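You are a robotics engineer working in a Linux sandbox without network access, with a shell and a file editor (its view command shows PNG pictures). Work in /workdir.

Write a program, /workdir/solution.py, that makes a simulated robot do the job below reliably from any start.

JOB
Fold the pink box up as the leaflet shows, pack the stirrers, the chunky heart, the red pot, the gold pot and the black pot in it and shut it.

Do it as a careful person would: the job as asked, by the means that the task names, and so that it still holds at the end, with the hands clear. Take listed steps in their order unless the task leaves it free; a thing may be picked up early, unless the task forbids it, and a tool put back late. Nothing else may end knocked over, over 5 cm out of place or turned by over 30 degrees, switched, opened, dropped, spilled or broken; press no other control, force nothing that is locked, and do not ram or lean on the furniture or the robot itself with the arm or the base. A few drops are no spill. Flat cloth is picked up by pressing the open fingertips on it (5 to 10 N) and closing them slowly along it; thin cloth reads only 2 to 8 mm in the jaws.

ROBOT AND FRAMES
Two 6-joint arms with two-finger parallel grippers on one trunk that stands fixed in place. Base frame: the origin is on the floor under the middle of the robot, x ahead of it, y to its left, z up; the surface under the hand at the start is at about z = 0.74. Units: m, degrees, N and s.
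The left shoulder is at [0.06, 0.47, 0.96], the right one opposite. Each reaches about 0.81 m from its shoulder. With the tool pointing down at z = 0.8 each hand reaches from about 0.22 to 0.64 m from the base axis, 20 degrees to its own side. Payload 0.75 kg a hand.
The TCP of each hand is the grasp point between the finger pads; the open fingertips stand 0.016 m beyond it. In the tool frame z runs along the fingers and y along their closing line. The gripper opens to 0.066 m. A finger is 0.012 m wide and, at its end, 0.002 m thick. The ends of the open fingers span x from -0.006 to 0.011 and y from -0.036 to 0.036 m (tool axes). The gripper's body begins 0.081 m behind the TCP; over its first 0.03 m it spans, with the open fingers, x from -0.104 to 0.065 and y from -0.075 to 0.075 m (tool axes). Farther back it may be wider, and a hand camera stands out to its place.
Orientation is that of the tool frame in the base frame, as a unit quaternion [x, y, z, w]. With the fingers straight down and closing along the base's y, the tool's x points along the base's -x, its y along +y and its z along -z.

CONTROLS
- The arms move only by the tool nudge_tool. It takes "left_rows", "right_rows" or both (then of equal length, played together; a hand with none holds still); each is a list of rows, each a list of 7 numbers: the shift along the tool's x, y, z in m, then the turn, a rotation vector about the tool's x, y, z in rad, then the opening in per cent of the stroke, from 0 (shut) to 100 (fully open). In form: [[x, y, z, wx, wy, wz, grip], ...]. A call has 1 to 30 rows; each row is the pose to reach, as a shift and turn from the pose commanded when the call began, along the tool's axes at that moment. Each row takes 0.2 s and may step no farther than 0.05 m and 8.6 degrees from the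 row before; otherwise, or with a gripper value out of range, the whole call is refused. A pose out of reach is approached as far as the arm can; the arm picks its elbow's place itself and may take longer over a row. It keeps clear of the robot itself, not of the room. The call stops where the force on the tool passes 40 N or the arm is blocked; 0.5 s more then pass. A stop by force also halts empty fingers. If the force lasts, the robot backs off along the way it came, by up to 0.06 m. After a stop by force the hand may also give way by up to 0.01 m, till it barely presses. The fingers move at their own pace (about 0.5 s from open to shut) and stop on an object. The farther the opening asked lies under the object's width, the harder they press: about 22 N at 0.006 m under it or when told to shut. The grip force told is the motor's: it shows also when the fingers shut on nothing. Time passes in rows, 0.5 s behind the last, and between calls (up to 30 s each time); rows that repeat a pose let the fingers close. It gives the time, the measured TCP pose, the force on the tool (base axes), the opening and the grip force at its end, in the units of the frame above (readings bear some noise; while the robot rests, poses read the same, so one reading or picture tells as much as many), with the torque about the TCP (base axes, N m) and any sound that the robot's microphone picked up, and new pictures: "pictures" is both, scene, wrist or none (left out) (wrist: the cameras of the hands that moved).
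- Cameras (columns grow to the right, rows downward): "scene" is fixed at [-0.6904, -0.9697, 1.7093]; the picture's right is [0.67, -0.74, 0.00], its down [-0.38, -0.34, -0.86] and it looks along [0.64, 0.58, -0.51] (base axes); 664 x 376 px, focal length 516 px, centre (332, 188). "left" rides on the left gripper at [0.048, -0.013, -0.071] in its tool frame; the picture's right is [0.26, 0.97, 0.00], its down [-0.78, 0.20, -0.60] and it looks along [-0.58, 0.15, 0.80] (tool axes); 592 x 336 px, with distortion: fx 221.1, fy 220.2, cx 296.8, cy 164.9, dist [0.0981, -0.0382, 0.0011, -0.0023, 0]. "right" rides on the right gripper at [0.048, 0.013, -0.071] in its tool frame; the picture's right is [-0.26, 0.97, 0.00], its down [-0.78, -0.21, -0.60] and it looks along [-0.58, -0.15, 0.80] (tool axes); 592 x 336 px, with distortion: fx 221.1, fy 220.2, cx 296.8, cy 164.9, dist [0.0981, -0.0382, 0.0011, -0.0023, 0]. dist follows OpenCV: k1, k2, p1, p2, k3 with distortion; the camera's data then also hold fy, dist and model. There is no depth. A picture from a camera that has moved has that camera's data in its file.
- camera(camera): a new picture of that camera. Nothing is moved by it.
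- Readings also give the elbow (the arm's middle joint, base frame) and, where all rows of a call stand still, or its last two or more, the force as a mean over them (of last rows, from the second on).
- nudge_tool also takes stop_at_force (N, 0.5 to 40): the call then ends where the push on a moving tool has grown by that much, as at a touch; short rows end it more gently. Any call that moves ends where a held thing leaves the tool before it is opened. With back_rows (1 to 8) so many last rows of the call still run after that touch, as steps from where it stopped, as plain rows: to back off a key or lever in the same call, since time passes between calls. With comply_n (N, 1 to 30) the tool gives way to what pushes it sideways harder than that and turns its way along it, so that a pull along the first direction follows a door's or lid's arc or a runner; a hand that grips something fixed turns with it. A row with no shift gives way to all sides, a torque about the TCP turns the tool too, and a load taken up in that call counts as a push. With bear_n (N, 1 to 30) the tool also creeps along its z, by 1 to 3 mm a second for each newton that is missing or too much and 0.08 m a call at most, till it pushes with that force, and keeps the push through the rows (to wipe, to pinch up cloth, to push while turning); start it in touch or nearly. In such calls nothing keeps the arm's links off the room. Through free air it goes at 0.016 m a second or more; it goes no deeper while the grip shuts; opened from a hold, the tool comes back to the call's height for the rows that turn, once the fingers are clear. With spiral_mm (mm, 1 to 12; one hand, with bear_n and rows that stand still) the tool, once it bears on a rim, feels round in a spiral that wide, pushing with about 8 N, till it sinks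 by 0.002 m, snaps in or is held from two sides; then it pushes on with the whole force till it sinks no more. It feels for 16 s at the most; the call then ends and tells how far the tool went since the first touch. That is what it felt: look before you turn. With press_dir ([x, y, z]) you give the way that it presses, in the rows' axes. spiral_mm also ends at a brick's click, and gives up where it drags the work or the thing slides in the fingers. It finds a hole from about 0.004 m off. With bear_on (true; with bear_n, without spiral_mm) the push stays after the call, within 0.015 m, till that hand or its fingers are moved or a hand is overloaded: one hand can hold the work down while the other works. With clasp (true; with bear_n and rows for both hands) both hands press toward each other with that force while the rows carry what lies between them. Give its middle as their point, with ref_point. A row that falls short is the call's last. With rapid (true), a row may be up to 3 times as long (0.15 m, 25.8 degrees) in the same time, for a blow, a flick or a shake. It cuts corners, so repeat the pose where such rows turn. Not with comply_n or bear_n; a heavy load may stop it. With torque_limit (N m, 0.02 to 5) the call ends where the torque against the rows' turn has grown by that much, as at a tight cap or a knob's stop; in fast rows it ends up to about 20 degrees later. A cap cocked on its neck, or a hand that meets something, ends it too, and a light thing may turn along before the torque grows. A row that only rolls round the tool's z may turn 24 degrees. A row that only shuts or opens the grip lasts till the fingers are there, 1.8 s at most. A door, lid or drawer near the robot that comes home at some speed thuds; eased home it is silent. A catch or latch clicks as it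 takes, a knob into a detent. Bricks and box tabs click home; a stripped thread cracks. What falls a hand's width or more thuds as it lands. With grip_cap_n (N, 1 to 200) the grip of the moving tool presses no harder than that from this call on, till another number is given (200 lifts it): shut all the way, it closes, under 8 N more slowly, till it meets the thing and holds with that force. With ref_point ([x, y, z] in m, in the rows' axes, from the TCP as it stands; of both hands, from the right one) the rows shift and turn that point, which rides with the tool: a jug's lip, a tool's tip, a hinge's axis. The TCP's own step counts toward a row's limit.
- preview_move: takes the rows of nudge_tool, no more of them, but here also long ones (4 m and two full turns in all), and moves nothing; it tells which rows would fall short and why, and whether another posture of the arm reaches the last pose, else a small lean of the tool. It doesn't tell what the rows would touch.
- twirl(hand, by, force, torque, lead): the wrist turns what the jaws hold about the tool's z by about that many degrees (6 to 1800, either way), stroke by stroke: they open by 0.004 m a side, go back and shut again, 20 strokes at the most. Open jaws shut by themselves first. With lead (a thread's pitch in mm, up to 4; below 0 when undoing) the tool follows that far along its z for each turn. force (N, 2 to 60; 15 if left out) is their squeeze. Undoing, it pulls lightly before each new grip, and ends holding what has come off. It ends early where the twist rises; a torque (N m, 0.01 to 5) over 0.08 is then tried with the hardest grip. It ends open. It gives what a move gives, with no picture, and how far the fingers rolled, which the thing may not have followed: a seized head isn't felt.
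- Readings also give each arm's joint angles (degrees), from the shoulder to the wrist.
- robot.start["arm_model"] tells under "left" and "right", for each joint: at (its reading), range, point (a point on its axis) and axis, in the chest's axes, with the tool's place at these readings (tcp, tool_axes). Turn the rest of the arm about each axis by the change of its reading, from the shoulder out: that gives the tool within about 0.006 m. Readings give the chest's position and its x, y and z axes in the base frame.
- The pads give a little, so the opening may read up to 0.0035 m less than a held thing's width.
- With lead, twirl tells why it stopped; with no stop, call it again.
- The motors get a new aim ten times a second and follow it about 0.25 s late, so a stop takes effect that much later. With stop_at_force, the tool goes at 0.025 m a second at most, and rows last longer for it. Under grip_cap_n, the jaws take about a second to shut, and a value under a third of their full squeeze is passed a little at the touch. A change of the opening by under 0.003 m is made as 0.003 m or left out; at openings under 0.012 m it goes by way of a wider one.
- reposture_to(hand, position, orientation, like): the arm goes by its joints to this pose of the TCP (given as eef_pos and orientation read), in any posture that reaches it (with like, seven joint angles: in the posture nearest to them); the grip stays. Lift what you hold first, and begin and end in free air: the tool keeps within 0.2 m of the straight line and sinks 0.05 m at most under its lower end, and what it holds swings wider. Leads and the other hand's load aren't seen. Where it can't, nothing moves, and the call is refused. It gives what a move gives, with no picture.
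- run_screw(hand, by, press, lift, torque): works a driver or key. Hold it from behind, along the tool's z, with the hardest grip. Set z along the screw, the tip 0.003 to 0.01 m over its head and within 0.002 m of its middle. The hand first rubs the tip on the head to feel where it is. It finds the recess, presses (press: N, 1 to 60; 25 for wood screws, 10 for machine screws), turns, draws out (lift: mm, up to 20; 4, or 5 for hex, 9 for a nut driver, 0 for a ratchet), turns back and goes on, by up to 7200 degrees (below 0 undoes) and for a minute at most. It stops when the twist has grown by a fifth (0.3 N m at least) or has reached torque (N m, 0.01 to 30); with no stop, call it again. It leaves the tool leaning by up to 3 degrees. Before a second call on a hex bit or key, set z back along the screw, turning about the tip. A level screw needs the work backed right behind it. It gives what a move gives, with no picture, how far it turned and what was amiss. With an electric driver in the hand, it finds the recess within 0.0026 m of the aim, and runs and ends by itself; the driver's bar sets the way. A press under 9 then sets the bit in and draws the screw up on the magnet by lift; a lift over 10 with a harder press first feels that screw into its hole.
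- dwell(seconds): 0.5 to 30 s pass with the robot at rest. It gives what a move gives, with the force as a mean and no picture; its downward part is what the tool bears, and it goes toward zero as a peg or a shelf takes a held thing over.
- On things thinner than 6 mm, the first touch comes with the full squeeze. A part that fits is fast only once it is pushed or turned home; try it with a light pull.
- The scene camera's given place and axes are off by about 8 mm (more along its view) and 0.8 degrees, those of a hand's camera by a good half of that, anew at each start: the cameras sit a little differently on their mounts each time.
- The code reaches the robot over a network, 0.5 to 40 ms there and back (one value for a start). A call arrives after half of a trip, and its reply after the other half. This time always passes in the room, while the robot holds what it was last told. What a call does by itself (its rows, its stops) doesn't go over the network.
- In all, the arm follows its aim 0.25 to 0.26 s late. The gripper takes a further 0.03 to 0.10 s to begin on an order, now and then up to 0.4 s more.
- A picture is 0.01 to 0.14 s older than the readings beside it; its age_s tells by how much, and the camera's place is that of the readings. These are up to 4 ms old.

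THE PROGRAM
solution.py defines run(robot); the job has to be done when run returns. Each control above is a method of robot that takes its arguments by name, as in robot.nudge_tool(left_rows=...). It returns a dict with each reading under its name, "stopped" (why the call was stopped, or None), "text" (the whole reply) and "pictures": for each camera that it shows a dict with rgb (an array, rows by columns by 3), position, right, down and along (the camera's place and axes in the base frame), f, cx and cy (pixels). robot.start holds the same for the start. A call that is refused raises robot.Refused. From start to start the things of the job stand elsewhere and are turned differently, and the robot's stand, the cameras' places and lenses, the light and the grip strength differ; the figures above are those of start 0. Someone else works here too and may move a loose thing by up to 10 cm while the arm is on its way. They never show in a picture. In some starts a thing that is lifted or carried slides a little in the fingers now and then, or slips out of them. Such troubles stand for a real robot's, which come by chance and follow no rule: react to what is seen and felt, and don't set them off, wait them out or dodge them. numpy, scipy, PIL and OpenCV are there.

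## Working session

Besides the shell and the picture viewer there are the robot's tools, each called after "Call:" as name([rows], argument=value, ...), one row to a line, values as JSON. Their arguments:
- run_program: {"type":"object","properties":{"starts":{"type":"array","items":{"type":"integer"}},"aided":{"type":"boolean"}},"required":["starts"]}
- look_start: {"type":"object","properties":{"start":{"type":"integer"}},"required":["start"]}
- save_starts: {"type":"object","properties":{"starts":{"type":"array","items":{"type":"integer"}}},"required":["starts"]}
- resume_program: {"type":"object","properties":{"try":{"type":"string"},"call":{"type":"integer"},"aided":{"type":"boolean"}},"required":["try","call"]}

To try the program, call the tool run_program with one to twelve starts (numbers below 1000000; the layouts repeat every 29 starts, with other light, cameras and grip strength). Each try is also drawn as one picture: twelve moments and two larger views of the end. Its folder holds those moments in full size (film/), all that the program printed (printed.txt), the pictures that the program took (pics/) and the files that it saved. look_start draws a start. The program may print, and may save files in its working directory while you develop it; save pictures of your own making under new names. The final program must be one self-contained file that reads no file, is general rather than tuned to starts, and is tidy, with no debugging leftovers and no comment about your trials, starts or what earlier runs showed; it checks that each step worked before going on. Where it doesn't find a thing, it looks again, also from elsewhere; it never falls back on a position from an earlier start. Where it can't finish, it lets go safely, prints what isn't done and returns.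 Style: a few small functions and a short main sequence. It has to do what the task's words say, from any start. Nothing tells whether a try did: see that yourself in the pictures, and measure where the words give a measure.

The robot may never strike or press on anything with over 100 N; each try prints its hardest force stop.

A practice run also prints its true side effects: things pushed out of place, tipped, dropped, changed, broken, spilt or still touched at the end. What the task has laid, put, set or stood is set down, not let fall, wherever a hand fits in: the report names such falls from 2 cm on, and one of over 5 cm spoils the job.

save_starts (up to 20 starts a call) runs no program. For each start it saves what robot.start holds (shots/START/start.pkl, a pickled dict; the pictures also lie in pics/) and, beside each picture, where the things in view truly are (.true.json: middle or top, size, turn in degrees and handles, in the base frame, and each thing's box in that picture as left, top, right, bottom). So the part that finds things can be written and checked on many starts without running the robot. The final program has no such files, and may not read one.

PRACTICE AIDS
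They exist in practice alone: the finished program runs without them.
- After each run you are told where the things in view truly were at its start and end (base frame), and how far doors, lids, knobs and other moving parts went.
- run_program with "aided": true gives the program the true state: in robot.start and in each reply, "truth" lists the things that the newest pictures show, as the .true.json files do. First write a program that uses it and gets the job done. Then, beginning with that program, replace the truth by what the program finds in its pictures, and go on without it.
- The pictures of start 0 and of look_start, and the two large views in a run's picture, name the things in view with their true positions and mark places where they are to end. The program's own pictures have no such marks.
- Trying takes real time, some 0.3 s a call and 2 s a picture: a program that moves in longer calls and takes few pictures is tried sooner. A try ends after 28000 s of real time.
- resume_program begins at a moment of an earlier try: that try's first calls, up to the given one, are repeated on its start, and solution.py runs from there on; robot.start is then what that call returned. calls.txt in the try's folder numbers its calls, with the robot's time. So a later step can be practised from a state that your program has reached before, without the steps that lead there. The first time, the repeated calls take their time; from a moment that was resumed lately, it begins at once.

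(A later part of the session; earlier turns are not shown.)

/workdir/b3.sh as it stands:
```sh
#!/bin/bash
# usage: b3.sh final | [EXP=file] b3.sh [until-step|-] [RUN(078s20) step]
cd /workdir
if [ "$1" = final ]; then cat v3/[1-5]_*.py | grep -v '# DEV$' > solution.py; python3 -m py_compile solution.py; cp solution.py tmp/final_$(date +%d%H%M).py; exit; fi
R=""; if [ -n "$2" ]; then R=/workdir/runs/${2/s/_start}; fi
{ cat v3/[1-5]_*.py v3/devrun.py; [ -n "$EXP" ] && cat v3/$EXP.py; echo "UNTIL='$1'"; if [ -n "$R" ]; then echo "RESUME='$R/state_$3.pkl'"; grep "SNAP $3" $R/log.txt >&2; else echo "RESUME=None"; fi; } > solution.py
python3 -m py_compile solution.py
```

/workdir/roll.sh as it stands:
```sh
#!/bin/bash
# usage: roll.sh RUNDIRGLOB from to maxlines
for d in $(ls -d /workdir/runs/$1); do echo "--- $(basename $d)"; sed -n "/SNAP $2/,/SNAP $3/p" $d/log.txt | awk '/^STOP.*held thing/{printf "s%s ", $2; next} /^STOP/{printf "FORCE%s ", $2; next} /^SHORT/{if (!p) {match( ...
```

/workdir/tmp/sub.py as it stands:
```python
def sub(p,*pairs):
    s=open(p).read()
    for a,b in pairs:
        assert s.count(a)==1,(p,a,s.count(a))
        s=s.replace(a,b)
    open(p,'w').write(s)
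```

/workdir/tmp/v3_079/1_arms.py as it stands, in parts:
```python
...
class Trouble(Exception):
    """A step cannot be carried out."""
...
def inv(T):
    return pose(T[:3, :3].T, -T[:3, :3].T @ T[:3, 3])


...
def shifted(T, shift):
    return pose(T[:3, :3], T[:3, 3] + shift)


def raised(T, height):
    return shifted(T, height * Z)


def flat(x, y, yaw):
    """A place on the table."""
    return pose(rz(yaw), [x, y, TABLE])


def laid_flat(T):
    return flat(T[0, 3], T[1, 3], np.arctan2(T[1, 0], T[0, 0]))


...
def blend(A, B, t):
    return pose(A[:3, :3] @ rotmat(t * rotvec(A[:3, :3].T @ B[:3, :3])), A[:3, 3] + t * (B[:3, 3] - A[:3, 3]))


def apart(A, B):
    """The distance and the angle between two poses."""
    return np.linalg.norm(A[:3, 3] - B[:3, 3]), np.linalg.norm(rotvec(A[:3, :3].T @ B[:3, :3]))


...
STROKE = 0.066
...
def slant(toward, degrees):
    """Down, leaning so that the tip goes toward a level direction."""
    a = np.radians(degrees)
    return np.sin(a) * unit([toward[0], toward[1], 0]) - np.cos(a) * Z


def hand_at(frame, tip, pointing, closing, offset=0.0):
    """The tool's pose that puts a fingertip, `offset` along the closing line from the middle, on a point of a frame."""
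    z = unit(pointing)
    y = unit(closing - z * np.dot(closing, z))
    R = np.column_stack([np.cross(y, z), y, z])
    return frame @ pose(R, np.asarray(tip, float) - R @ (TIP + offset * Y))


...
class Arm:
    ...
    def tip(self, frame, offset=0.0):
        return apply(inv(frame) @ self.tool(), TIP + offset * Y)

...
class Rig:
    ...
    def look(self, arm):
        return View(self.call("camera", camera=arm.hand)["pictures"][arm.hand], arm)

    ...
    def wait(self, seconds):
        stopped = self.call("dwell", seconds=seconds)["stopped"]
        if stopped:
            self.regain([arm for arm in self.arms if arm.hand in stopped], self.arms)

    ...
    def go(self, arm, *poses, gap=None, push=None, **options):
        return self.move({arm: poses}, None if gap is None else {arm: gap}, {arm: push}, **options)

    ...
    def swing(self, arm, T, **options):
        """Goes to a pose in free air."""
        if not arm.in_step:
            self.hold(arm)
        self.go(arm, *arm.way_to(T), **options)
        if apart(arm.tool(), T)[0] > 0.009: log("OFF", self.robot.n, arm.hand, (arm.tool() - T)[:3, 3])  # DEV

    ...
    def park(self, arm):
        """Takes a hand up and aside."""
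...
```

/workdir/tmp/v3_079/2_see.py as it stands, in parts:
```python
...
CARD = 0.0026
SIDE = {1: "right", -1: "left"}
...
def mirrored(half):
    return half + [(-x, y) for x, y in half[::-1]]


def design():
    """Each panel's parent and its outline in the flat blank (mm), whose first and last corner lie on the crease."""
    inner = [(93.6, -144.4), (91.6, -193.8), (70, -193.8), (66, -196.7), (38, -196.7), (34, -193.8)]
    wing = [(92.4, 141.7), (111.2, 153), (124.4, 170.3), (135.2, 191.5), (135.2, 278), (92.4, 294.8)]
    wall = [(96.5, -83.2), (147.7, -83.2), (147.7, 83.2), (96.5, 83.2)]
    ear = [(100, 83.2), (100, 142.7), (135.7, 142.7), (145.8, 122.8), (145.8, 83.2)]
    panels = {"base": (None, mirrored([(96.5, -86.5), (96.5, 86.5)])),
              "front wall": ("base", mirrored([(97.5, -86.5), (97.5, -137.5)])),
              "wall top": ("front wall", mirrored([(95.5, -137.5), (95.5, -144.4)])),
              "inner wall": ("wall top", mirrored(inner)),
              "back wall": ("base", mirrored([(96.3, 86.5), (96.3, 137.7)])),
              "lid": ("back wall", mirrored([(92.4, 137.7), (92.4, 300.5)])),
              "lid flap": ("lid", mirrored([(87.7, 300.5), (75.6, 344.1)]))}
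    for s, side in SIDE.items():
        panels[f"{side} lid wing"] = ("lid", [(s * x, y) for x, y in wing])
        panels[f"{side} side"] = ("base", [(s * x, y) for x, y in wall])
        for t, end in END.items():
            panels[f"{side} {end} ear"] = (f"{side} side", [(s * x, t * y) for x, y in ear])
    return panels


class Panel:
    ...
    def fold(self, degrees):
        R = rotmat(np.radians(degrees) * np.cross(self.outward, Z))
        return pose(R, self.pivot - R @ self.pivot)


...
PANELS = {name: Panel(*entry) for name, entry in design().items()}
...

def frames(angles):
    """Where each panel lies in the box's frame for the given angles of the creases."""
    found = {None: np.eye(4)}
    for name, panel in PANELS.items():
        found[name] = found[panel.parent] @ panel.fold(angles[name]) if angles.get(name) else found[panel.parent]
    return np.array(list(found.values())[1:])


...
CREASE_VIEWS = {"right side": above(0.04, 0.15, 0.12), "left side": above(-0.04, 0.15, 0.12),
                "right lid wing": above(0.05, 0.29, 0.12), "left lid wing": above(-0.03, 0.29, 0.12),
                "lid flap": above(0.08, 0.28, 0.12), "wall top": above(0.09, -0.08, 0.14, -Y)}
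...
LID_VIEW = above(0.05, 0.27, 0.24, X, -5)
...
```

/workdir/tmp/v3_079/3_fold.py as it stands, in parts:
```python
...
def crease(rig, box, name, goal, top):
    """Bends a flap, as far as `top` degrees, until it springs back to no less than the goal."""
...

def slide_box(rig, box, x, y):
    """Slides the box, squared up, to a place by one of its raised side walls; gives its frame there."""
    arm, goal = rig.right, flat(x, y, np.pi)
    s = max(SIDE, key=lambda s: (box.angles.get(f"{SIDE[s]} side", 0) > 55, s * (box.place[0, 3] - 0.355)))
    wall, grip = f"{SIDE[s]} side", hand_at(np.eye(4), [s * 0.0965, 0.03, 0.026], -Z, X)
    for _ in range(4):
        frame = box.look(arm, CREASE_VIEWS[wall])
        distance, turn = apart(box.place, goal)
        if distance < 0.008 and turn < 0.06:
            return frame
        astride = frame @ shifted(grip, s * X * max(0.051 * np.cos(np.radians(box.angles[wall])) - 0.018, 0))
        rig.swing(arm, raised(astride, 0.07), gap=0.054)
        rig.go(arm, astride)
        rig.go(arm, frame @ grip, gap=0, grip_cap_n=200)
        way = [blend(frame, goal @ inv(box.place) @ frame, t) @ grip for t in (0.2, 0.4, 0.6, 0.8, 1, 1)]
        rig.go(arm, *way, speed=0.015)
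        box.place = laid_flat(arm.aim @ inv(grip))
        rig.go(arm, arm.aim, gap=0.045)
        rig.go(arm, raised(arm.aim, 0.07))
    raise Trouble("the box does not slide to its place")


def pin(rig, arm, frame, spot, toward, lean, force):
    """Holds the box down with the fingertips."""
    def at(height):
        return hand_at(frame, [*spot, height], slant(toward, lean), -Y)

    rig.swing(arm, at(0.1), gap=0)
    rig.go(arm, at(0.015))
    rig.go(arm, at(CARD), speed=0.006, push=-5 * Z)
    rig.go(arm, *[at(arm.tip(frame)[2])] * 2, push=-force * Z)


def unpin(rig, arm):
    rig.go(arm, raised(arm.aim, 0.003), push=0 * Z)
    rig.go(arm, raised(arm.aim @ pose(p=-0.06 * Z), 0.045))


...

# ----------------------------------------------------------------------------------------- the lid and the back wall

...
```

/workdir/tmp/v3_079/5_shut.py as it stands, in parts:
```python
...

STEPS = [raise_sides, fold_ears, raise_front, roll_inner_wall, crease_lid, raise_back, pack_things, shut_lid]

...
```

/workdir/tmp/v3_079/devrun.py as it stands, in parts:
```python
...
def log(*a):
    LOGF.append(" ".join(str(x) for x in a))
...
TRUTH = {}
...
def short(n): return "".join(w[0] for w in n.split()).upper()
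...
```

```bash
cd /workdir && python3 - <<'E'
import sys,re; sys.path.insert(0,'tmp')
from sub import sub
f=[p for p in ('v3/1_arms.py','v3/2_see.py') if 'def frames(' in open(p).read()][0]
sub(f,
('mirrored([(96.5, -86.5), (96.5, 86.5)])','mirrored([(96.5, 86.5), (96.5, -86.5)])'),
('''def frames(angles):
    """Where each panel lies in the box's frame for the given angles of the creases."""
    found = {None: np.eye(4)}
''','''def tray(angles):
    """Where the base lies in the box's frame: on the table, or in the air if the box is "tipped" onto its lid."""
    return PANELS["base"].fold(angles["back wall"]) if angles.get("tipped") else np.eye(4)


def frames(angles):
    """Where each panel lies in the box's frame for the given angles of the creases."""
    found = {None: tray(angles)}
'''))
s=open('v3/3_fold.py').read()
a,b=s.index('def slide_box('),s.index('def pin(')
s=s[:a]+'''def slide_box(rig, box, x, y, tipped=False):
    """Slides the box, squared up, to a place by one of its raised side walls; gives its frame there.

    With its back wall up the box rests either on its base or, `tipped`, on its lid."""
    arm, goal = rig.right, flat(x, y, np.pi)
    s = max(SIDE, key=lambda s: (box.angles.get(f"{SIDE[s]} side", 0) > 55, s * (box.place[0, 3] - 0.355)))
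    wall, grip = f"{SIDE[s]} side", hand_at(np.eye(4), [s * 0.0965, 0.03, 0.026], -Z, X)
    for _ in range(4):
        back = box.angles.get("back wall")
        frame = box.look(arm, CREASE_VIEWS[wall], *[{"tipped": on_lid, "back wall": back} for on_lid in (0, 1) if back])
        distance, turn = apart(box.place, goal)
        if distance < 0.008 and turn < 0.06 and box.angles.get("tipped", 0) == tipped:
            return frame
        before = tray(box.angles)
        astride = frame @ before @ shifted(grip, s * X * max(0.051 * np.cos(np.radians(box.angles[wall])) - 0.018, 0))
        rig.swing(arm, raised(astride, 0.07), gap=0.054)
        rig.go(arm, astride)
        rig.go(arm, frame @ before @ grip, gap=0, grip_cap_n=200)
        box.angles["tipped"] = tipped
        after = tray(box.angles)
        way = [blend(frame, goal @ inv(box.place) @ frame, t) @ blend(before, after, t) @ grip for t in np.linspace(0.2, 1, 5)]
        rig.go(arm, *way, way[-1], speed=0.015)
        box.place = laid_flat(arm.aim @ inv(after @ grip))
        rig.go(arm, arm.aim, gap=0.045)
        rig.go(arm, raised(arm.aim, 0.07))
    raise Trouble("the box does not slide to its place")


'''.replace("on_lid, \"back wall\": back} for on_lid in","state, \"back wall\": back} for state in")+s[b:]
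a=s.index('# ----------------------------------------------------------------------------------------- the lid and the back wall')
s=s[:a]+'''# ----------------------------------------------------------------------------------------- the back wall and the lid

def on_lid(back, lid, along, out=0.0, flap=None):
    """The point (Y, z) on the lid or its flap, `out` beyond its middle plane, for the given angles of the creases."""
    lengths = np.array([0.0512, along] if flap is None else [0.0512, 0.1628, along])
    a = np.radians(np.cumsum([back, lid, flap][:len(lengths)]))
    return 0.0865 + lengths @ np.cos(a) + out * np.sin(a[-1]), CARD / 2 + lengths @ np.sin(a) - out * np.cos(a[-1])


def lift_lid(rig, frame):
    """The right hand slips a finger under the flap's lifted edge and raises the lid till the back wall is upright."""
    def through(*steps, **options):
        poses = [hand_at(frame, [0, y, z], slant(-Y, lean), -Y, -STROKE / 2) for y, z, lean in steps]
        for T in poses:  # DEV
            rig.go(rig.right, T, **options); sl(rig, frame)  # DEV
        return  # DEV
        rig.go(rig.right, *poses, **options)

    def upward(*angles):
        return [(*on_lid(back, 0, 0.15, CARD / 2), min(52, 70 - 0.45 * back)) for back in angles]

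    rig.swing(rig.right, hand_at(frame, [0, 0.365, 0.08], slant(-Y, 52), -Y, -STROKE / 2), gap=STROKE)
    through((0.365, 0.012, 52))
    through((0.358, 0.002, 52), (0.335, 0.002, 52), speed=0.004)
    through((0.32, 0.009, 52), (0.305, 0.02, 52), *upward(12, 22), speed=0.003)
    through(*upward(*range(32, 93, 10)), speed=0.008)
    rig.wait(8)
    through(*upward(75, 60, 45, 30), speed=0.012)
    through((0.33, 0.13, 52), (0.36, 0.22, 45))


def raise_back(rig, box):
    for _ in range(3):
        crease(rig, box, "lid flap", 14, 44)
        pin(rig, rig.left, box.place, (-0.025, -0.015), Y - 0.4 * X, 27, 22)
        lift_lid(rig, box.look(rig.right, CREASE_VIEWS["lid flap"]))
        unpin(rig, rig.left)
        rig.park(rig.left)
        box.angles["back wall"] = 36
        box.look(rig.right, LID_VIEW, *[{"back wall": back, "lid": 0, "lid flap": 25} for back in range(0, 50, 7)])
        if box.angles["back wall"] > 28:
            return
    raise Trouble("the back wall does not come up")


def crease_lid(rig, box):
    """Creases the lid's wings and flap with the box tipped onto its lid, so that the table backs it."""
    slide_box(rig, box, 0.386, -0.075, tipped=True)
    crease(rig, box, "left lid wing", 87, 152)
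    slide_box(rig, box, 0.404, -0.08, tipped=True)
    crease(rig, box, "right lid wing", 87, 152)
    crease(rig, box, "lid flap", 50, 103)
    slide_box(rig, box, 0.372, -0.07)
    rig.park(rig.right)
'''
open('v3/3_fold.py','w').write(s+'\n')
sub('v3/5_shut.py',('roll_inner_wall, crease_lid, raise_back,','roll_inner_wall, raise_back, crease_lid,'))
open('v3/devrun.py','a').write('''
def sl(rig, frame):
    r = rig.right
    T = {k: TRUTH[k]["now"] for k in ("back wall", "lid", "lid flap") if k in TRUTH}
    log(f"[{rig.robot.n}]", " ".join(f"{short(k)}{v:.0f}" for k, v in T.items()), "t", TRUTH["pink box"]["tilt"], "R", (r.tip(frame, -STROKE / 2) * 1e3).round(), r.force.round())
''')
E
head -c 300 v3/4_pack.py; grep -n "truth" v3/1_arms.py | head; ./b3.sh crease_lid
```

```text
# ------------------------------------------------------------------------------------------------ the things to pack

def arc(x, y, radius, start, end):
    return [(x + radius * np.cos(a), y + radius * np.sin(a)) for a in np.radians(np.arange(start, end + 1, 15))]


class Thing:
    """A thing's l
```

Call:
run_program(starts=[110,114], aided=true)

```text
start 110: the program ran to its end; ended at 788 s after 400 calls; force stops 1, the hardest at 40 N; side effects: none; picture: runs/080_start110/film.png
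truly, at the start (base frame, m): pink box middle [0.323, -0.031, 0.741], turned -162.0 degrees; stirrers middle [0.295, 0.382, 0.748], turned 143.0 degrees; pink box inside top [0.323, -0.033, 0.743], turned -162.0 degrees; chunky heart middle [0.417, 0.205, 0.749], turned 7.0 degrees; red pot middle [0.348, 0.23, 0.755], turned 169.0 degrees; gold pot middle [0.281, 0.216, 0.755], turned 59.0 degrees; black pot middle [0.509, 0.165, 0.755], turned 74.0 degrees; pink box right side middle [0.207, -0.069, 0.741], turned to 0.0 degrees (shut 90.0, open 0.0); pink box front wall middle [0.288, 0.076, 0.741], turned to -0.0 degrees (shut 90.0, open 0.0); pink box back wall middle [0.358, -0.138, 0.741], turned to -0.0 degrees (shut 90.0, open 0.0); pink box wall top middle [0.279, 0.103, 0.741], turned to -0.0 degrees (shut 90.0, open 0.0); pink box right back ear middle [0.241, -0.175, 0.741], turned to 0.0 degrees (shut 90.0, open 0.0); pink box left side middle [0.439, 0.007, 0.741], turned to 0.0 degrees (shut 90.0, open 0.0); pink box inner wall middle [0.271, 0.13, 0.741], turned to -0.0 degrees (shut 90.0, open 0.0); pink box left front ear middle [0.404, 0.114, 0.741], turned to -0.0 degrees (shut 90.0, open 0.0); pink box left back ear middle [0.473, -0.1, 0.741], turned to 0.0 degrees (shut 90.0, open 0.0)
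truly, at the end (base frame, m): pink box middle [0.386, -0.069, 0.741], turned -179.0 degrees; stirrers middle [0.295, 0.382, 0.748], turned 143.0 degrees; pink box inside top [0.386, -0.07, 0.743], turned -179.0 degrees; chunky heart middle [0.417, 0.205, 0.749], turned 7.0 degrees; red pot middle [0.348, 0.23, 0.755], turned 169.0 degrees; gold pot middle [0.281, 0.216, 0.755], turned 59.0 degrees; black pot middle [0.509, 0.165, 0.755], turned 74.0 degrees; pink box lid flap middle [0.39, -0.336, 0.888], turned to 28.6 degrees (shut 90.0, open 0.0); pink box lid middle [0.389, -0.262, 0.82], turned to -0.3 degrees (shut 90.0, open 0.0); pink box right lid wing middle [0.277, -0.267, 0.823], turned to 0.2 degrees (shut 90.0, open 0.0); pink box left lid wing middle [0.501, -0.262, 0.823], turned to 0.2 degrees (shut 90.0, open 0.0); pink box back wall middle [0.387, -0.176, 0.757], turned to 36.7 degrees (shut 90.0, open 0.0); pink box right back ear middle [0.319, -0.154, 0.767], turned to 88.1 degrees (shut 90.0, open 0.0); pink box left back ear middle [0.455, -0.153, 0.767], turned to 85.3 degrees (shut 90.0, open 0.0); pink box wall top middle [0.384, 0.015, 0.792], turned to 92.9 degrees (shut 90.0, open 0.0); pink box right front ear middle [0.317, 0.013, 0.767], turned to 89.6 degrees (shut 90.0, open 0.0)
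truly, parts that move: pink box right side turns from 90 (shut) to 0 (open) degrees: 0 at the start, 0 to 127 on the way, 89.5 at the end; pink box front wall turns from 90 (shut) to 0 (open) degrees: -0 at the start, -1.6 to 90.7 on the way, 89.5 at the end; pink box back wall turns from 90 (shut) to 0 (open) degrees: -0 at the start, -0.3 to 84.6 on the way, 36.7 at the end; pink box wall top turns from 90 (shut) to 0 (open) degrees: -0 at the start, -0.1 to 93 on the way, 92.9 at the end; pink box right back ear turns from 90 (shut) to 0 (open) degrees: 0 at the start, -1.4 to 148.6 on the way, 88.1 at the end; pink box left side turns from 90 (shut) to 0 (open) degrees: 0 at the start, 0 to 142.7 on the way, 89.5 at the end; pink box inner wall turns from 90 (shut) to 0 (open) degrees: -0 at the start, -1 to 109.8 on the way, 86.3 at the end; pink box left front ear turns from 90 (shut) to 0 (open) degrees: -0 at the start, -18.2 to 145.2 on the way, 89.6 at the end
ended

start 114: the program ran to its end; ended at 773 s after 400 calls; force stops 0; side effects: none; picture: runs/080_start114/film.png
truly, at the start (base frame, m): pink box middle [0.392, -0.148, 0.741], turned 147.0 degrees; stirrers middle [0.327, 0.296, 0.748], turned -102.0 degrees; pink box inside top [0.391, -0.149, 0.743], turned 147.0 degrees; chunky heart middle [0.308, 0.107, 0.749], turned 110.0 degrees; red pot middle [0.441, 0.251, 0.755], turned -84.0 degrees; gold pot middle [0.506, 0.173, 0.755], turned -167.0 degrees; black pot middle [0.389, 0.18, 0.755], turned 131.0 degrees; pink box right side middle [0.29, -0.081, 0.741], turned to 0.0 degrees (shut 90.0, open 0.0); pink box right front ear middle [0.351, 0.013, 0.741], turned to -0.0 degrees (shut 90.0, open 0.0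); pink box right back ear middle [0.229, -0.175, 0.741], turned to 0.0 degrees (shut 90.0, open 0.0); pink box front wall middle [0.454, -0.054, 0.741], turned to -0.0 degrees (shut 90.0, open 0.0); pink box back wall middle [0.331, -0.242, 0.741], turned to -0.0 degrees (shut 90.0, open 0.0); pink box wall top middle [0.469, -0.03, 0.741], turned to -0.0 degrees (shut 90.0, open 0.0); pink box inner wall middle [0.485, -0.006, 0.741], turned to -0.0 degrees (shut 90.0, open 0.0); pink box right lid wing middle [0.177, -0.273, 0.741], turned to 0.0 degrees (shut 90.0, open 0.0); pink box left side middle [0.494, -0.215, 0.741], turned to 0.0 degrees (shut 90.0, open 0.0)
truly, at the end (base frame, m): pink box middle [0.387, -0.072, 0.741], turned -180.0 degrees; stirrers middle [0.327, 0.296, 0.748], turned -102.0 degrees; pink box inside top [0.387, -0.074, 0.743], turned -180.0 degrees; chunky heart middle [0.308, 0.107, 0.749], turned 110.0 degrees; red pot middle [0.441, 0.251, 0.755], turned -84.0 degrees; gold pot middle [0.506, 0.173, 0.755], turned -167.0 degrees; black pot middle [0.389, 0.18, 0.755], turned 131.0 degrees; pink box lid flap middle [0.389, -0.341, 0.887], turned to 27.0 degrees (shut 90.0, open 0.0); pink box lid middle [0.388, -0.266, 0.82], turned to -0.3 degrees (shut 90.0, open 0.0); pink box right lid wing middle [0.276, -0.269, 0.822], turned to 0.2 degrees (shut 90.0, open 0.0); pink box left lid wing middle [0.5, -0.267, 0.822], turned to 0.2 degrees (shut 90.0, open 0.0); pink box back wall middle [0.387, -0.179, 0.757], turned to 36.4 degrees (shut 90.0, open 0.0); pink box right back ear middle [0.319, -0.157, 0.767], turned to 87.9 degrees (shut 90.0, open 0.0); pink box left back ear middle [0.456, -0.157, 0.767], turned to 85.2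 degrees (shut 90.0, open 0.0); pink box wall top middle [0.386, 0.012, 0.792], turned to 92.5 degrees (shut 90.0, open 0.0); pink box right front ear middle [0.318, 0.011, 0.767], turned to 89.6 degrees (shut 90.0, open 0.0)
truly, parts that move: pink box right side turns from 90 (shut) to 0 (open) degrees: 0 at the start, 0 to 130.1 on the way, 89.5 at the end; pink box right front ear turns from 90 (shut) to 0 (open) degrees: -0 at the start, -0.4 to 147.3 on the way, 89.6 at the end; pink box right back ear turns from 90 (shut) to 0 (open) degrees: 0 at the start, 0 to 148.4 on the way, 87.9 at the end; pink box front wall turns from 90 (shut) to 0 (open) degrees: -0 at the start, -1.4 to 91.3 on the way, 89.5 at the end; pink box back wall turns from 90 (shut) to 0 (open) degrees: -0 at the start, -0.6 to 84.2 on the way, 36.4 at the end; pink box wall top turns from 90 (shut) to 0 (open) degrees: -0 at the start, -0.1 to 92.6 on the way, 92.5 at the end; pink box inner wall turns from 90 (shut) to 0 (open) degrees: -0 at the start, -1 to 109.8 on the way, 86.7 at the end; pink box right lid wing turns from 90 (shut) to 0 (open) degrees: 0 at the start, 0 to 0.2 on the way, 0.2 at the end
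ended
```

```bash
cd /workdir && ./roll.sh '080_*' raise_back crease_lid 50; grep SNAP runs/080_start11?/log.txt | tail -12 | grep -E "raise_back|crease"
```

```text
--- 080_start110
== SNAP raise_back 346
[348] #31r 0.72 [383 -77 182] [-4 4 0] LF:1/-0
[353] seat floor 3.8 gap 52.2/52.6 0.1 
[360] stroke 44 5.4 LF=53 
FORCE361 [367] #32r 0.78 [384 -67 182] [-3 4 0] LF:28/28
[373] #33r 0.68 [382 -65 182] [-4 4 1] 
[375] BW0 L0 LF28 t 0 R [0 366 13] [-6 2 5]
[376] BW0 L0 LF28 t 0 R [-2 358 2] [1 -1 4]
[377] BW0 L-0 LF28 t 0 R [0 342 1] [4 -7 -7]
[378] BW0 L-0 LF28 t 0 R [0 342 1] [5 -16 -16]
[379] BW0 L2 LF29 t 0 R [0 306 19] [6 -2 -7]
[380] BW0 L6 LF29 t 0 R [-0 285 41] [7 -4 -7]
[381] BW0 L11 LF29 t 0 R [1 274 74] [5 0 -8]
[382] BW0 L12 LF29 t 0 R [1 259 105] [-1 -1 -9]
[383] BW0 L12 LF29 t 0 R [-0 238 135] [0 -1 -7]
[384] BW0 L12 LF29 t 0 R [-1 212 158] [-1 -3 -6]
[385] BW0 L12 LF29 t 0 R [-0 183 178] [0 -2 -7]
[386] BW0 L11 LF29 t 0 R [-1 151 192] [-9 -5 -2]
[387] BW0 L11 LF29 t 0 R [-1 118 200] [-8 -7 -2]
[388] BW83 L11 LF29 t 0 R [-1 83 203] [-8 -7 -2]
[390] BW85 L5 LF29 t 0 R [-2 141 195] [10 6 -1]
[391] BW85 L3 LF29 t 0 R [-0 188 176] [7 3 0]
[392] BW85 L1 LF29 t 0 R [-2 230 144] [2 0 4]
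[393] BW85 L-0 LF29 t 0 R [1 261 101] [-0 1 3]
[394] BW85 L-0 LF29 t 0 R [-1 330 130] [-2 1 -7]
[395] BW37 L-0 LF29 t 0 R [-1 360 221] [-1 1 -6]
[400] #34r 0.83 [381 -65 182] [-5 4 1] LF:28/29 BW:37/37 L:-1/-0
== SNAP crease_lid 400
--- 080_start114
== SNAP raise_back 348
[350] #31r 0.77 [384 -76 181] [-4 2 0] LF:0/-0
[355] seat floor 2.7 gap 55.2/52.6 0.1 
[362] stroke 44 6.1 LF=51 
[367] #32r 0.73 [385 -72 181] [-4 2 0] LF:27/27
[373] #33r 0.75 [384 -70 181] [-3 2 0] 
[375] BW0 L0 LF27 t 0 R [-1 366 11] [-7 2 5]
[376] BW0 L0 LF27 t 0 R [-3 361 2] [1 -2 6]
[377] BW0 L-0 LF27 t 0 R [-3 340 3] [5 -6 -2]
[378] BW0 L-0 LF27 t 0 R [-0 320 7] [7 -3 -7]
[379] BW0 L2 LF27 t 0 R [0 307 18] [7 -2 -7]
[380] BW0 L6 LF27 t 0 R [-0 286 39] [7 -2 -7]
[381] BW0 L11 LF27 t 0 R [1 275 72] [6 -1 -7]
[382] BW0 L12 LF27 t 0 R [0 258 105] [0 -1 -7]
[383] BW0 L12 LF27 t 0 R [0 239 133] [-2 -1 -8]
[384] BW0 L12 LF27 t 0 R [-1 213 157] [-1 -1 -7]
[385] BW0 L12 LF27 t 0 R [-1 185 176] [-1 -3 -7]
[386] BW0 L12 LF27 t 0 R [-1 152 191] [-8 -7 -0]
[387] BW0 L12 LF27 t 0 R [-1 118 200] [-9 -7 -2]
[388] BW83 L11 LF27 t 0 R [-1 83 202] [-8 -9 -2]
[390] BW84 L5 LF27 t 0 R [-1 140 194] [10 5 -0]
[391] BW84 L3 LF27 t 0 R [-1 189 175] [8 2 -0]
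[392] BW84 L1 LF27 t 0 R [-1 230 142] [2 1 4]
[393] BW84 L-0 LF27 t 0 R [-1 262 101] [2 1 5]
[394] BW84 L-0 LF27 t 0 R [-1 331 130] [-0 1 -7]
[395] BW84 L-0 LF27 t 0 R [-1 360 220] [-1 1 -7]
[400] #34r 0.81 [384 -71 181] [-3 1 1] LF:27/27 BW:37/36 L:-1/-0
== SNAP crease_lid 400
runs/080_start110/log.txt:== SNAP raise_back 346
runs/080_start110/log.txt:== SNAP crease_lid 400
runs/080_start114/log.txt:== SNAP raise_back 348
runs/080_start114/log.txt:== SNAP crease_lid 400
```

```bash
cd /workdir && python3 - <<'E'
import sys; sys.path.insert(0,'tmp')
from sub import sub
s=open('v3/3_fold.py').read()
a,b=s.index('def lift_lid('),s.index('def raise_back(')
s=s[:a]+'''def lift_lid(rig, frame):
    """The right hand slips a finger under the flap's lifted edge and raises the lid till the back wall is upright."""
    def at(y, z, lean=52):
        return hand_at(frame, [0, y, z], slant(-Y, lean), -Y, -STROKE / 2)

    def under(back, lid):
        return at(*on_lid(back, lid, 0.15, CARD / 2), min(52, 66 - 0.45 * back))

    arm = rig.right
    rig.swing(arm, at(0.365, 0.08), gap=STROKE)
    rig.go(arm, at(0.365, 0.014))
    rig.go(arm, at(0.35, 0.007), at(0.33, 0.007), speed=0.004)
    sl(rig, frame)  # DEV
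    rig.go(arm, at(0.305, 0.02), under(4, 10), under(14, 12), speed=0.003)
    sl(rig, frame)  # DEV
    rig.go(arm, *[under(back, 12) for back in np.linspace(20, 90, 8)], speed=0.008)
    sl(rig, frame)  # DEV
    rig.wait(8)
    rig.go(arm, under(78, 6), under(62, 2), under(46, 0), under(30, 0), speed=0.012)
    rig.go(arm, at(0.33, 0.13), at(0.36, 0.22, 45))


'''+s[b:]
s=s.replace('"lid flap", 14, 44)','"lid flap", 20, 44)')
open('v3/3_fold.py','w').write(s)
E
cat tmp/v1.py | head -20; python3 tmp/v1.py 080s110#33 080s114#33; ./b3.sh - 080s110 raise_back
```

```text
exec(open('v3/dev.py').read())
ims=[]
for a in sys.argv[1:]:
    run,i=a.split('#'); s=shots(run)[int(i)]; ims.append(s['pic']['rgb'][::-1,::-1])
save(ims,2)== SNAP raise_back 346
```

View /workdir/tmp/m.png

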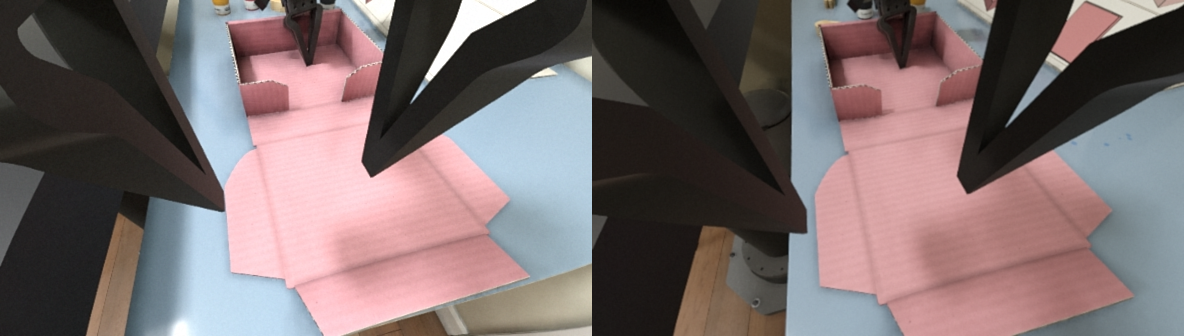

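Call:
resume_program(try="080_start110", call=346, aided=true)

```text
start 110: the program ran to its end; ended at 1509 s after 402 calls; force stops 0; side effects: none; picture: runs/081_start110/film.png
truly, at the start (base frame, m): pink box middle [0.323, -0.031, 0.741], turned -162.0 degrees; stirrers middle [0.295, 0.382, 0.748], turned 143.0 degrees; pink box inside top [0.323, -0.033, 0.743], turned -162.0 degrees; chunky heart middle [0.417, 0.205, 0.749], turned 7.0 degrees; red pot middle [0.348, 0.23, 0.755], turned 169.0 degrees; gold pot middle [0.281, 0.216, 0.755], turned 59.0 degrees; black pot middle [0.509, 0.165, 0.755], turned 74.0 degrees; pink box right side middle [0.207, -0.069, 0.741], turned to 0.0 degrees (shut 90.0, open 0.0); pink box front wall middle [0.288, 0.076, 0.741], turned to -0.0 degrees (shut 90.0, open 0.0); pink box back wall middle [0.358, -0.138, 0.741], turned to -0.0 degrees (shut 90.0, open 0.0); pink box wall top middle [0.279, 0.103, 0.741], turned to -0.0 degrees (shut 90.0, open 0.0); pink box right back ear middle [0.241, -0.175, 0.741], turned to 0.0 degrees (shut 90.0, open 0.0); pink box left side middle [0.439, 0.007, 0.741], turned to 0.0 degrees (shut 90.0, open 0.0); pink box inner wall middle [0.271, 0.13, 0.741], turned to -0.0 degrees (shut 90.0, open 0.0); pink box left front ear middle [0.404, 0.114, 0.741], turned to -0.0 degrees (shut 90.0, open 0.0); pink box left back ear middle [0.473, -0.1, 0.741], turned to 0.0 degrees (shut 90.0, open 0.0)
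truly, at the end (base frame, m): pink box back wall middle [0.376, -0.158, 0.767], turned to 87.7 degrees (shut 90.0, open 0.0); pink box lid middle [0.376, -0.077, 0.789], turned to 94.6 degrees (shut 90.0, open 0.0); pink box wall top middle [0.377, 0.013, 0.793], turned to 90.3 degrees (shut 90.0, open 0.0); pink box right lid wing middle [0.285, -0.074, 0.769], turned to 91.8 degrees (shut 90.0, open 0.0); pink box right side middle [0.28, -0.069, 0.767], turned to 89.7 degrees (shut 90.0, open 0.0); pink box front wall middle [0.377, 0.017, 0.767], turned to 89.5 degrees (shut 90.0, open 0.0); pink box inner wall middle [0.377, 0.01, 0.767], turned to 89.9 degrees (shut 90.0, open 0.0); pink box left side middle [0.473, -0.071, 0.767], turned to 89.7 degrees (shut 90.0, open 0.0)
truly, parts that move: pink box right side turns from 90 (shut) to 0 (open) degrees: 0 at the start, 0 to 127 on the way, 89.7 at the end; pink box front wall turns from 90 (shut) to 0 (open) degrees: -0 at the start, -1.6 to 90.7 on the way, 89.5 at the end; pink box back wall turns from 90 (shut) to 0 (open) degrees: -0 at the start, -0.8 to 90.5 on the way, 87.7 at the end; pink box wall top turns from 90 (shut) to 0 (open) degrees: -0 at the start, -0.1 to 93 on the way, 90.3 at the end; pink box right back ear turns from 90 (shut) to 0 (open) degrees: 0 at the start, -1.4 to 148.6 on the way, 89.5 at the end; pink box left side turns from 90 (shut) to 0 (open) degrees: 0 at the start, 0 to 142.7 on the way, 89.7 at the end; pink box inner wall turns from 90 (shut) to 0 (open) degrees: -0 at the start, -1 to 109.8 on the way, 89.9 at the end; pink box left front ear turns from 90 (shut) to 0 (open) degrees: -0 at the start, -18.2 to 145.2 on the way, 89.6 at the end
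ended
```

```bash
cd /workdir; ./roll.sh '081_*' raise_back pack_things 70
```

```text
--- 081_start110
== SNAP raise_back 348
[350] #0r 0.75 [383 -77 181] [-4 4 0] LF:1/-0
[355] seat floor 3.6 gap 51.8/52.6 0.1 
[362] stroke 44 7.2 LF=48 
[367] #1r 0.80 [382 -69 182] [-4 4 0] LF:24/24
[373] #2r 0.74 [381 -68 182] [-4 4 0] 
[376] BW0 L-0 LF24 t 0 R [1 330 6] [7 -2 -7]
[378] BW0 L11 LF25 t 0 R [1 272 76] [5 0 -8]
[380] BW90 L11 LF25 t 0 R [-0 58 200] [-9 -9 -2]
[388] #3r 0.82 [380 -67 182] [-4 4 1] LF:24/25 BW:39/38 L:-1/-1
== SNAP crease_lid 388
[390] #4r 0.79 [381 -67 182] [-3 4 1] T:0 BW:38/38
[398] #5r 0.75 [384 -74 181] [-3 21 1] T:1 BW:38/38
[400] #6r 0.83 [384 -74 181] [-3 21 1] LLW:1/0
[405] seat floor 3.6 gap 52.2/51.8 0.1 t37
[409] stroke 28 0.0 LLW=10 t37
[414] #7r 0.83 [384 -74 180] [-2 21 0] LLW:10/10
[419] seat floor 3.2 gap 52.8/51.1 9.0 t37
[426] stroke 44 5.3 LLW=61 t37
[431] #8r 0.80 [382 -74 180] [-3 21 1] LLW:35/33
[436] seat floor 3.4 gap 57.4/58.0 4.5 LLW=37 t37
[441] over 129 0.0 LLW=138 t37
[446] #9r 0.83 [382 -74 179] [-2 20 0] LLW:81/80
[451] seat floor 2.9 gap 47.3/47.0 0.0 t36
[456] over 152 0.1 LLW=159 t36
[461] #10r 0.81 [380 -75 179] [-2 19 0] LLW:96/96
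[463] #11r 0.81 [379 -75 179] [-3 19 0] T:1 BW:36/36
[471] #12r 0.83 [403 -79 180] [-3 19 0] T:1 BW:36/36
[473] #13r 0.86 [402 -79 180] [-4 19 0] RLW:-0/0
[478] seat floor 2.4 gap 50.4/51.8 0.1 BW=36 t36
[485] stroke 44 4.9 RLW=50 t36
[490] #14r 0.83 [405 -78 180] [-3 20 0] RLW:27/26
[495] seat floor 2.5 gap 44.4/47.2 0.1 t35
[502] stroke 44 5.3 RLW=76 t35
[507] #15r 0.84 [411 -75 180] [-4 19 0] RLW:43/43
[512] seat floor 2.5 gap 55.6/58.0 0.1 t35
[517] over 140 0.1 RLW=136 t35
[522] #16r 0.83 [414 -73 181] [-4 19 1] RLW:81/80
[527] seat floor 2.7 gap 45.1/46.7 0.1 t34
[532] over 152 0.0 RLW=155 t34
[537] #17r 0.83 [418 -72 181] [-4 18 0] RLW:94/92
[539] #18r 0.77 [419 -72 181] [-3 18 0] LF:24/24
[544] seat floor 3.8 gap 47.6/48.9 0.0 t34
[551] stroke 44 4.1 LF=72 t34
[556] #19r 0.82 [420 -69 181] [-3 19 0] LF:35/35
[561] seat floor 3.7 gap 57.4/58.0 0.1 t35
[566] over 103 0.2 LF=99 t35
[571] #20r 0.81 [421 -67 181] [-2 19 0] LF:57/58
[573] #21r 0.83 [420 -67 181] [-3 19 0] T:1 BW:35/34
[581] #22r 0.83 [372 -68 180] [-4 5 0] T:0 BW:35/35
== SNAP pack_things 582
```

View /workdir/runs/081_start110/film.png

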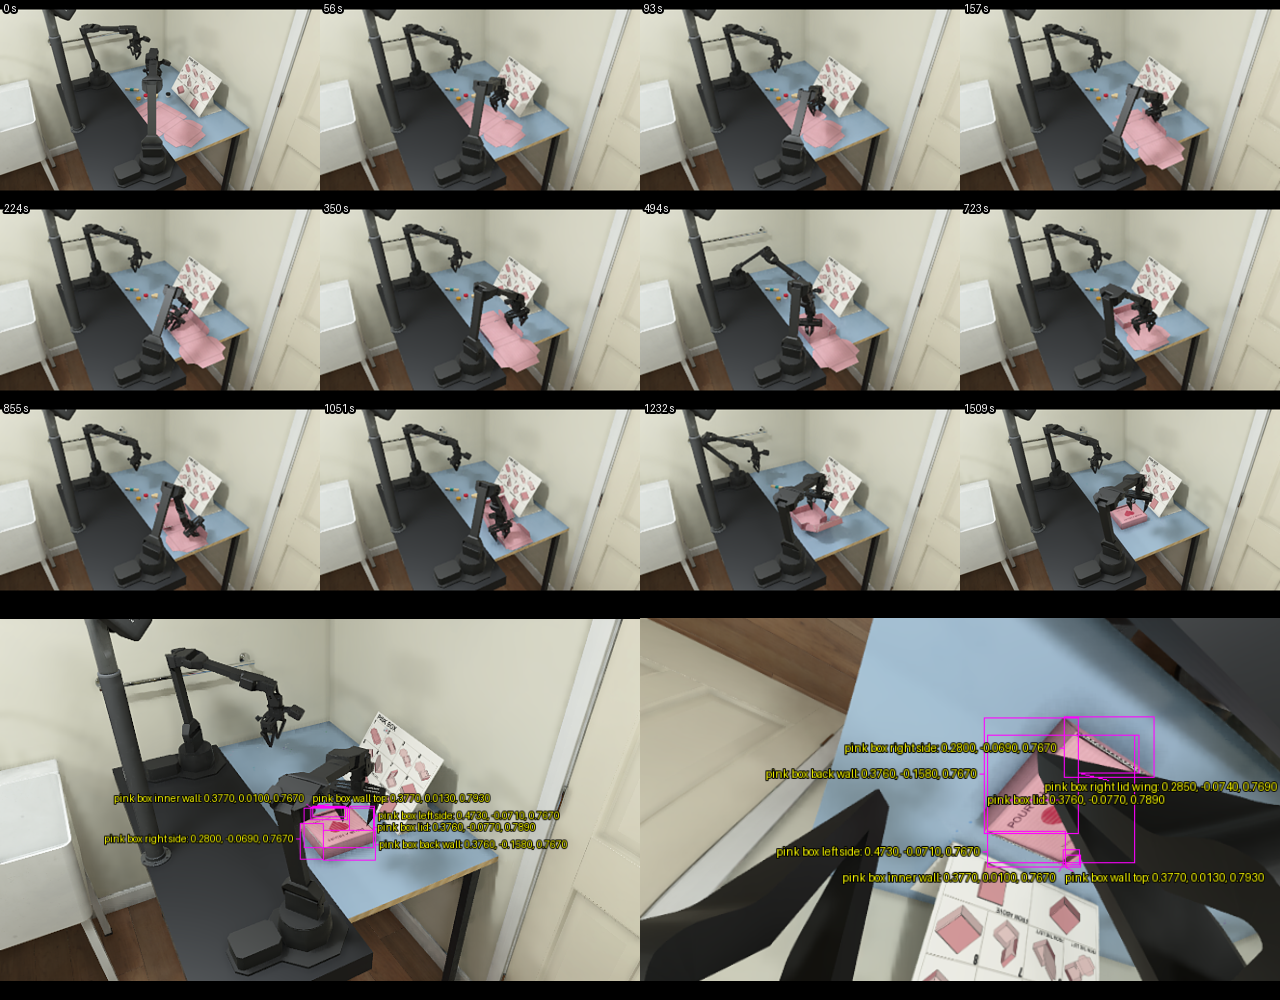

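```bash
cd /workdir && python3 - <<'E'
s=open('v3/3_fold.py').read()
a,b=s.index('def raise_back('),s.index('def crease_lid(')
s=s[:a]+'''def raise_back(rig, box):
    for _ in range(4):
        flap = box.angles.get("lid flap", 0)
        box.look(rig.right, LID_VIEW, *[{"back wall": back, "lid flap": flap} for back in range(0, 50, 7)])
        if box.angles["back wall"] > 30:
            return
        crease(rig, box, "lid flap", 20, 44)
        pin(rig, rig.left, box.place, (-0.025, -0.015), Y - 0.4 * X, 27, 22)
        lift_lid(rig, box.look(rig.right, CREASE_VIEWS["lid flap"]))
        box.angles["back wall"] = 37
        unpin(rig, rig.left)
        rig.park(rig.left)
    raise Trouble("the back wall does not stay up")


'''+s[b:]
s=s.replace('''        way = [blend(frame, goal @ inv(box.place) @ frame, t) @ blend(before, after, t) @ grip for t in np.linspace(0.2, 1, 5)]
        rig.go(arm, *way, way[-1], speed=0.015)
''','''        way = [blend(frame, goal @ inv(box.place) @ frame, t) @ blend(before, after, t) for t in (0.2, 0.4, 0.6, 0.8, 1, 1)]
        rig.go(arm, *[T @ grip for T in way], speed=0.015)
''')
open('v3/3_fold.py','w').write(s)
E
./b3.sh -
```

```text
(no output)
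```

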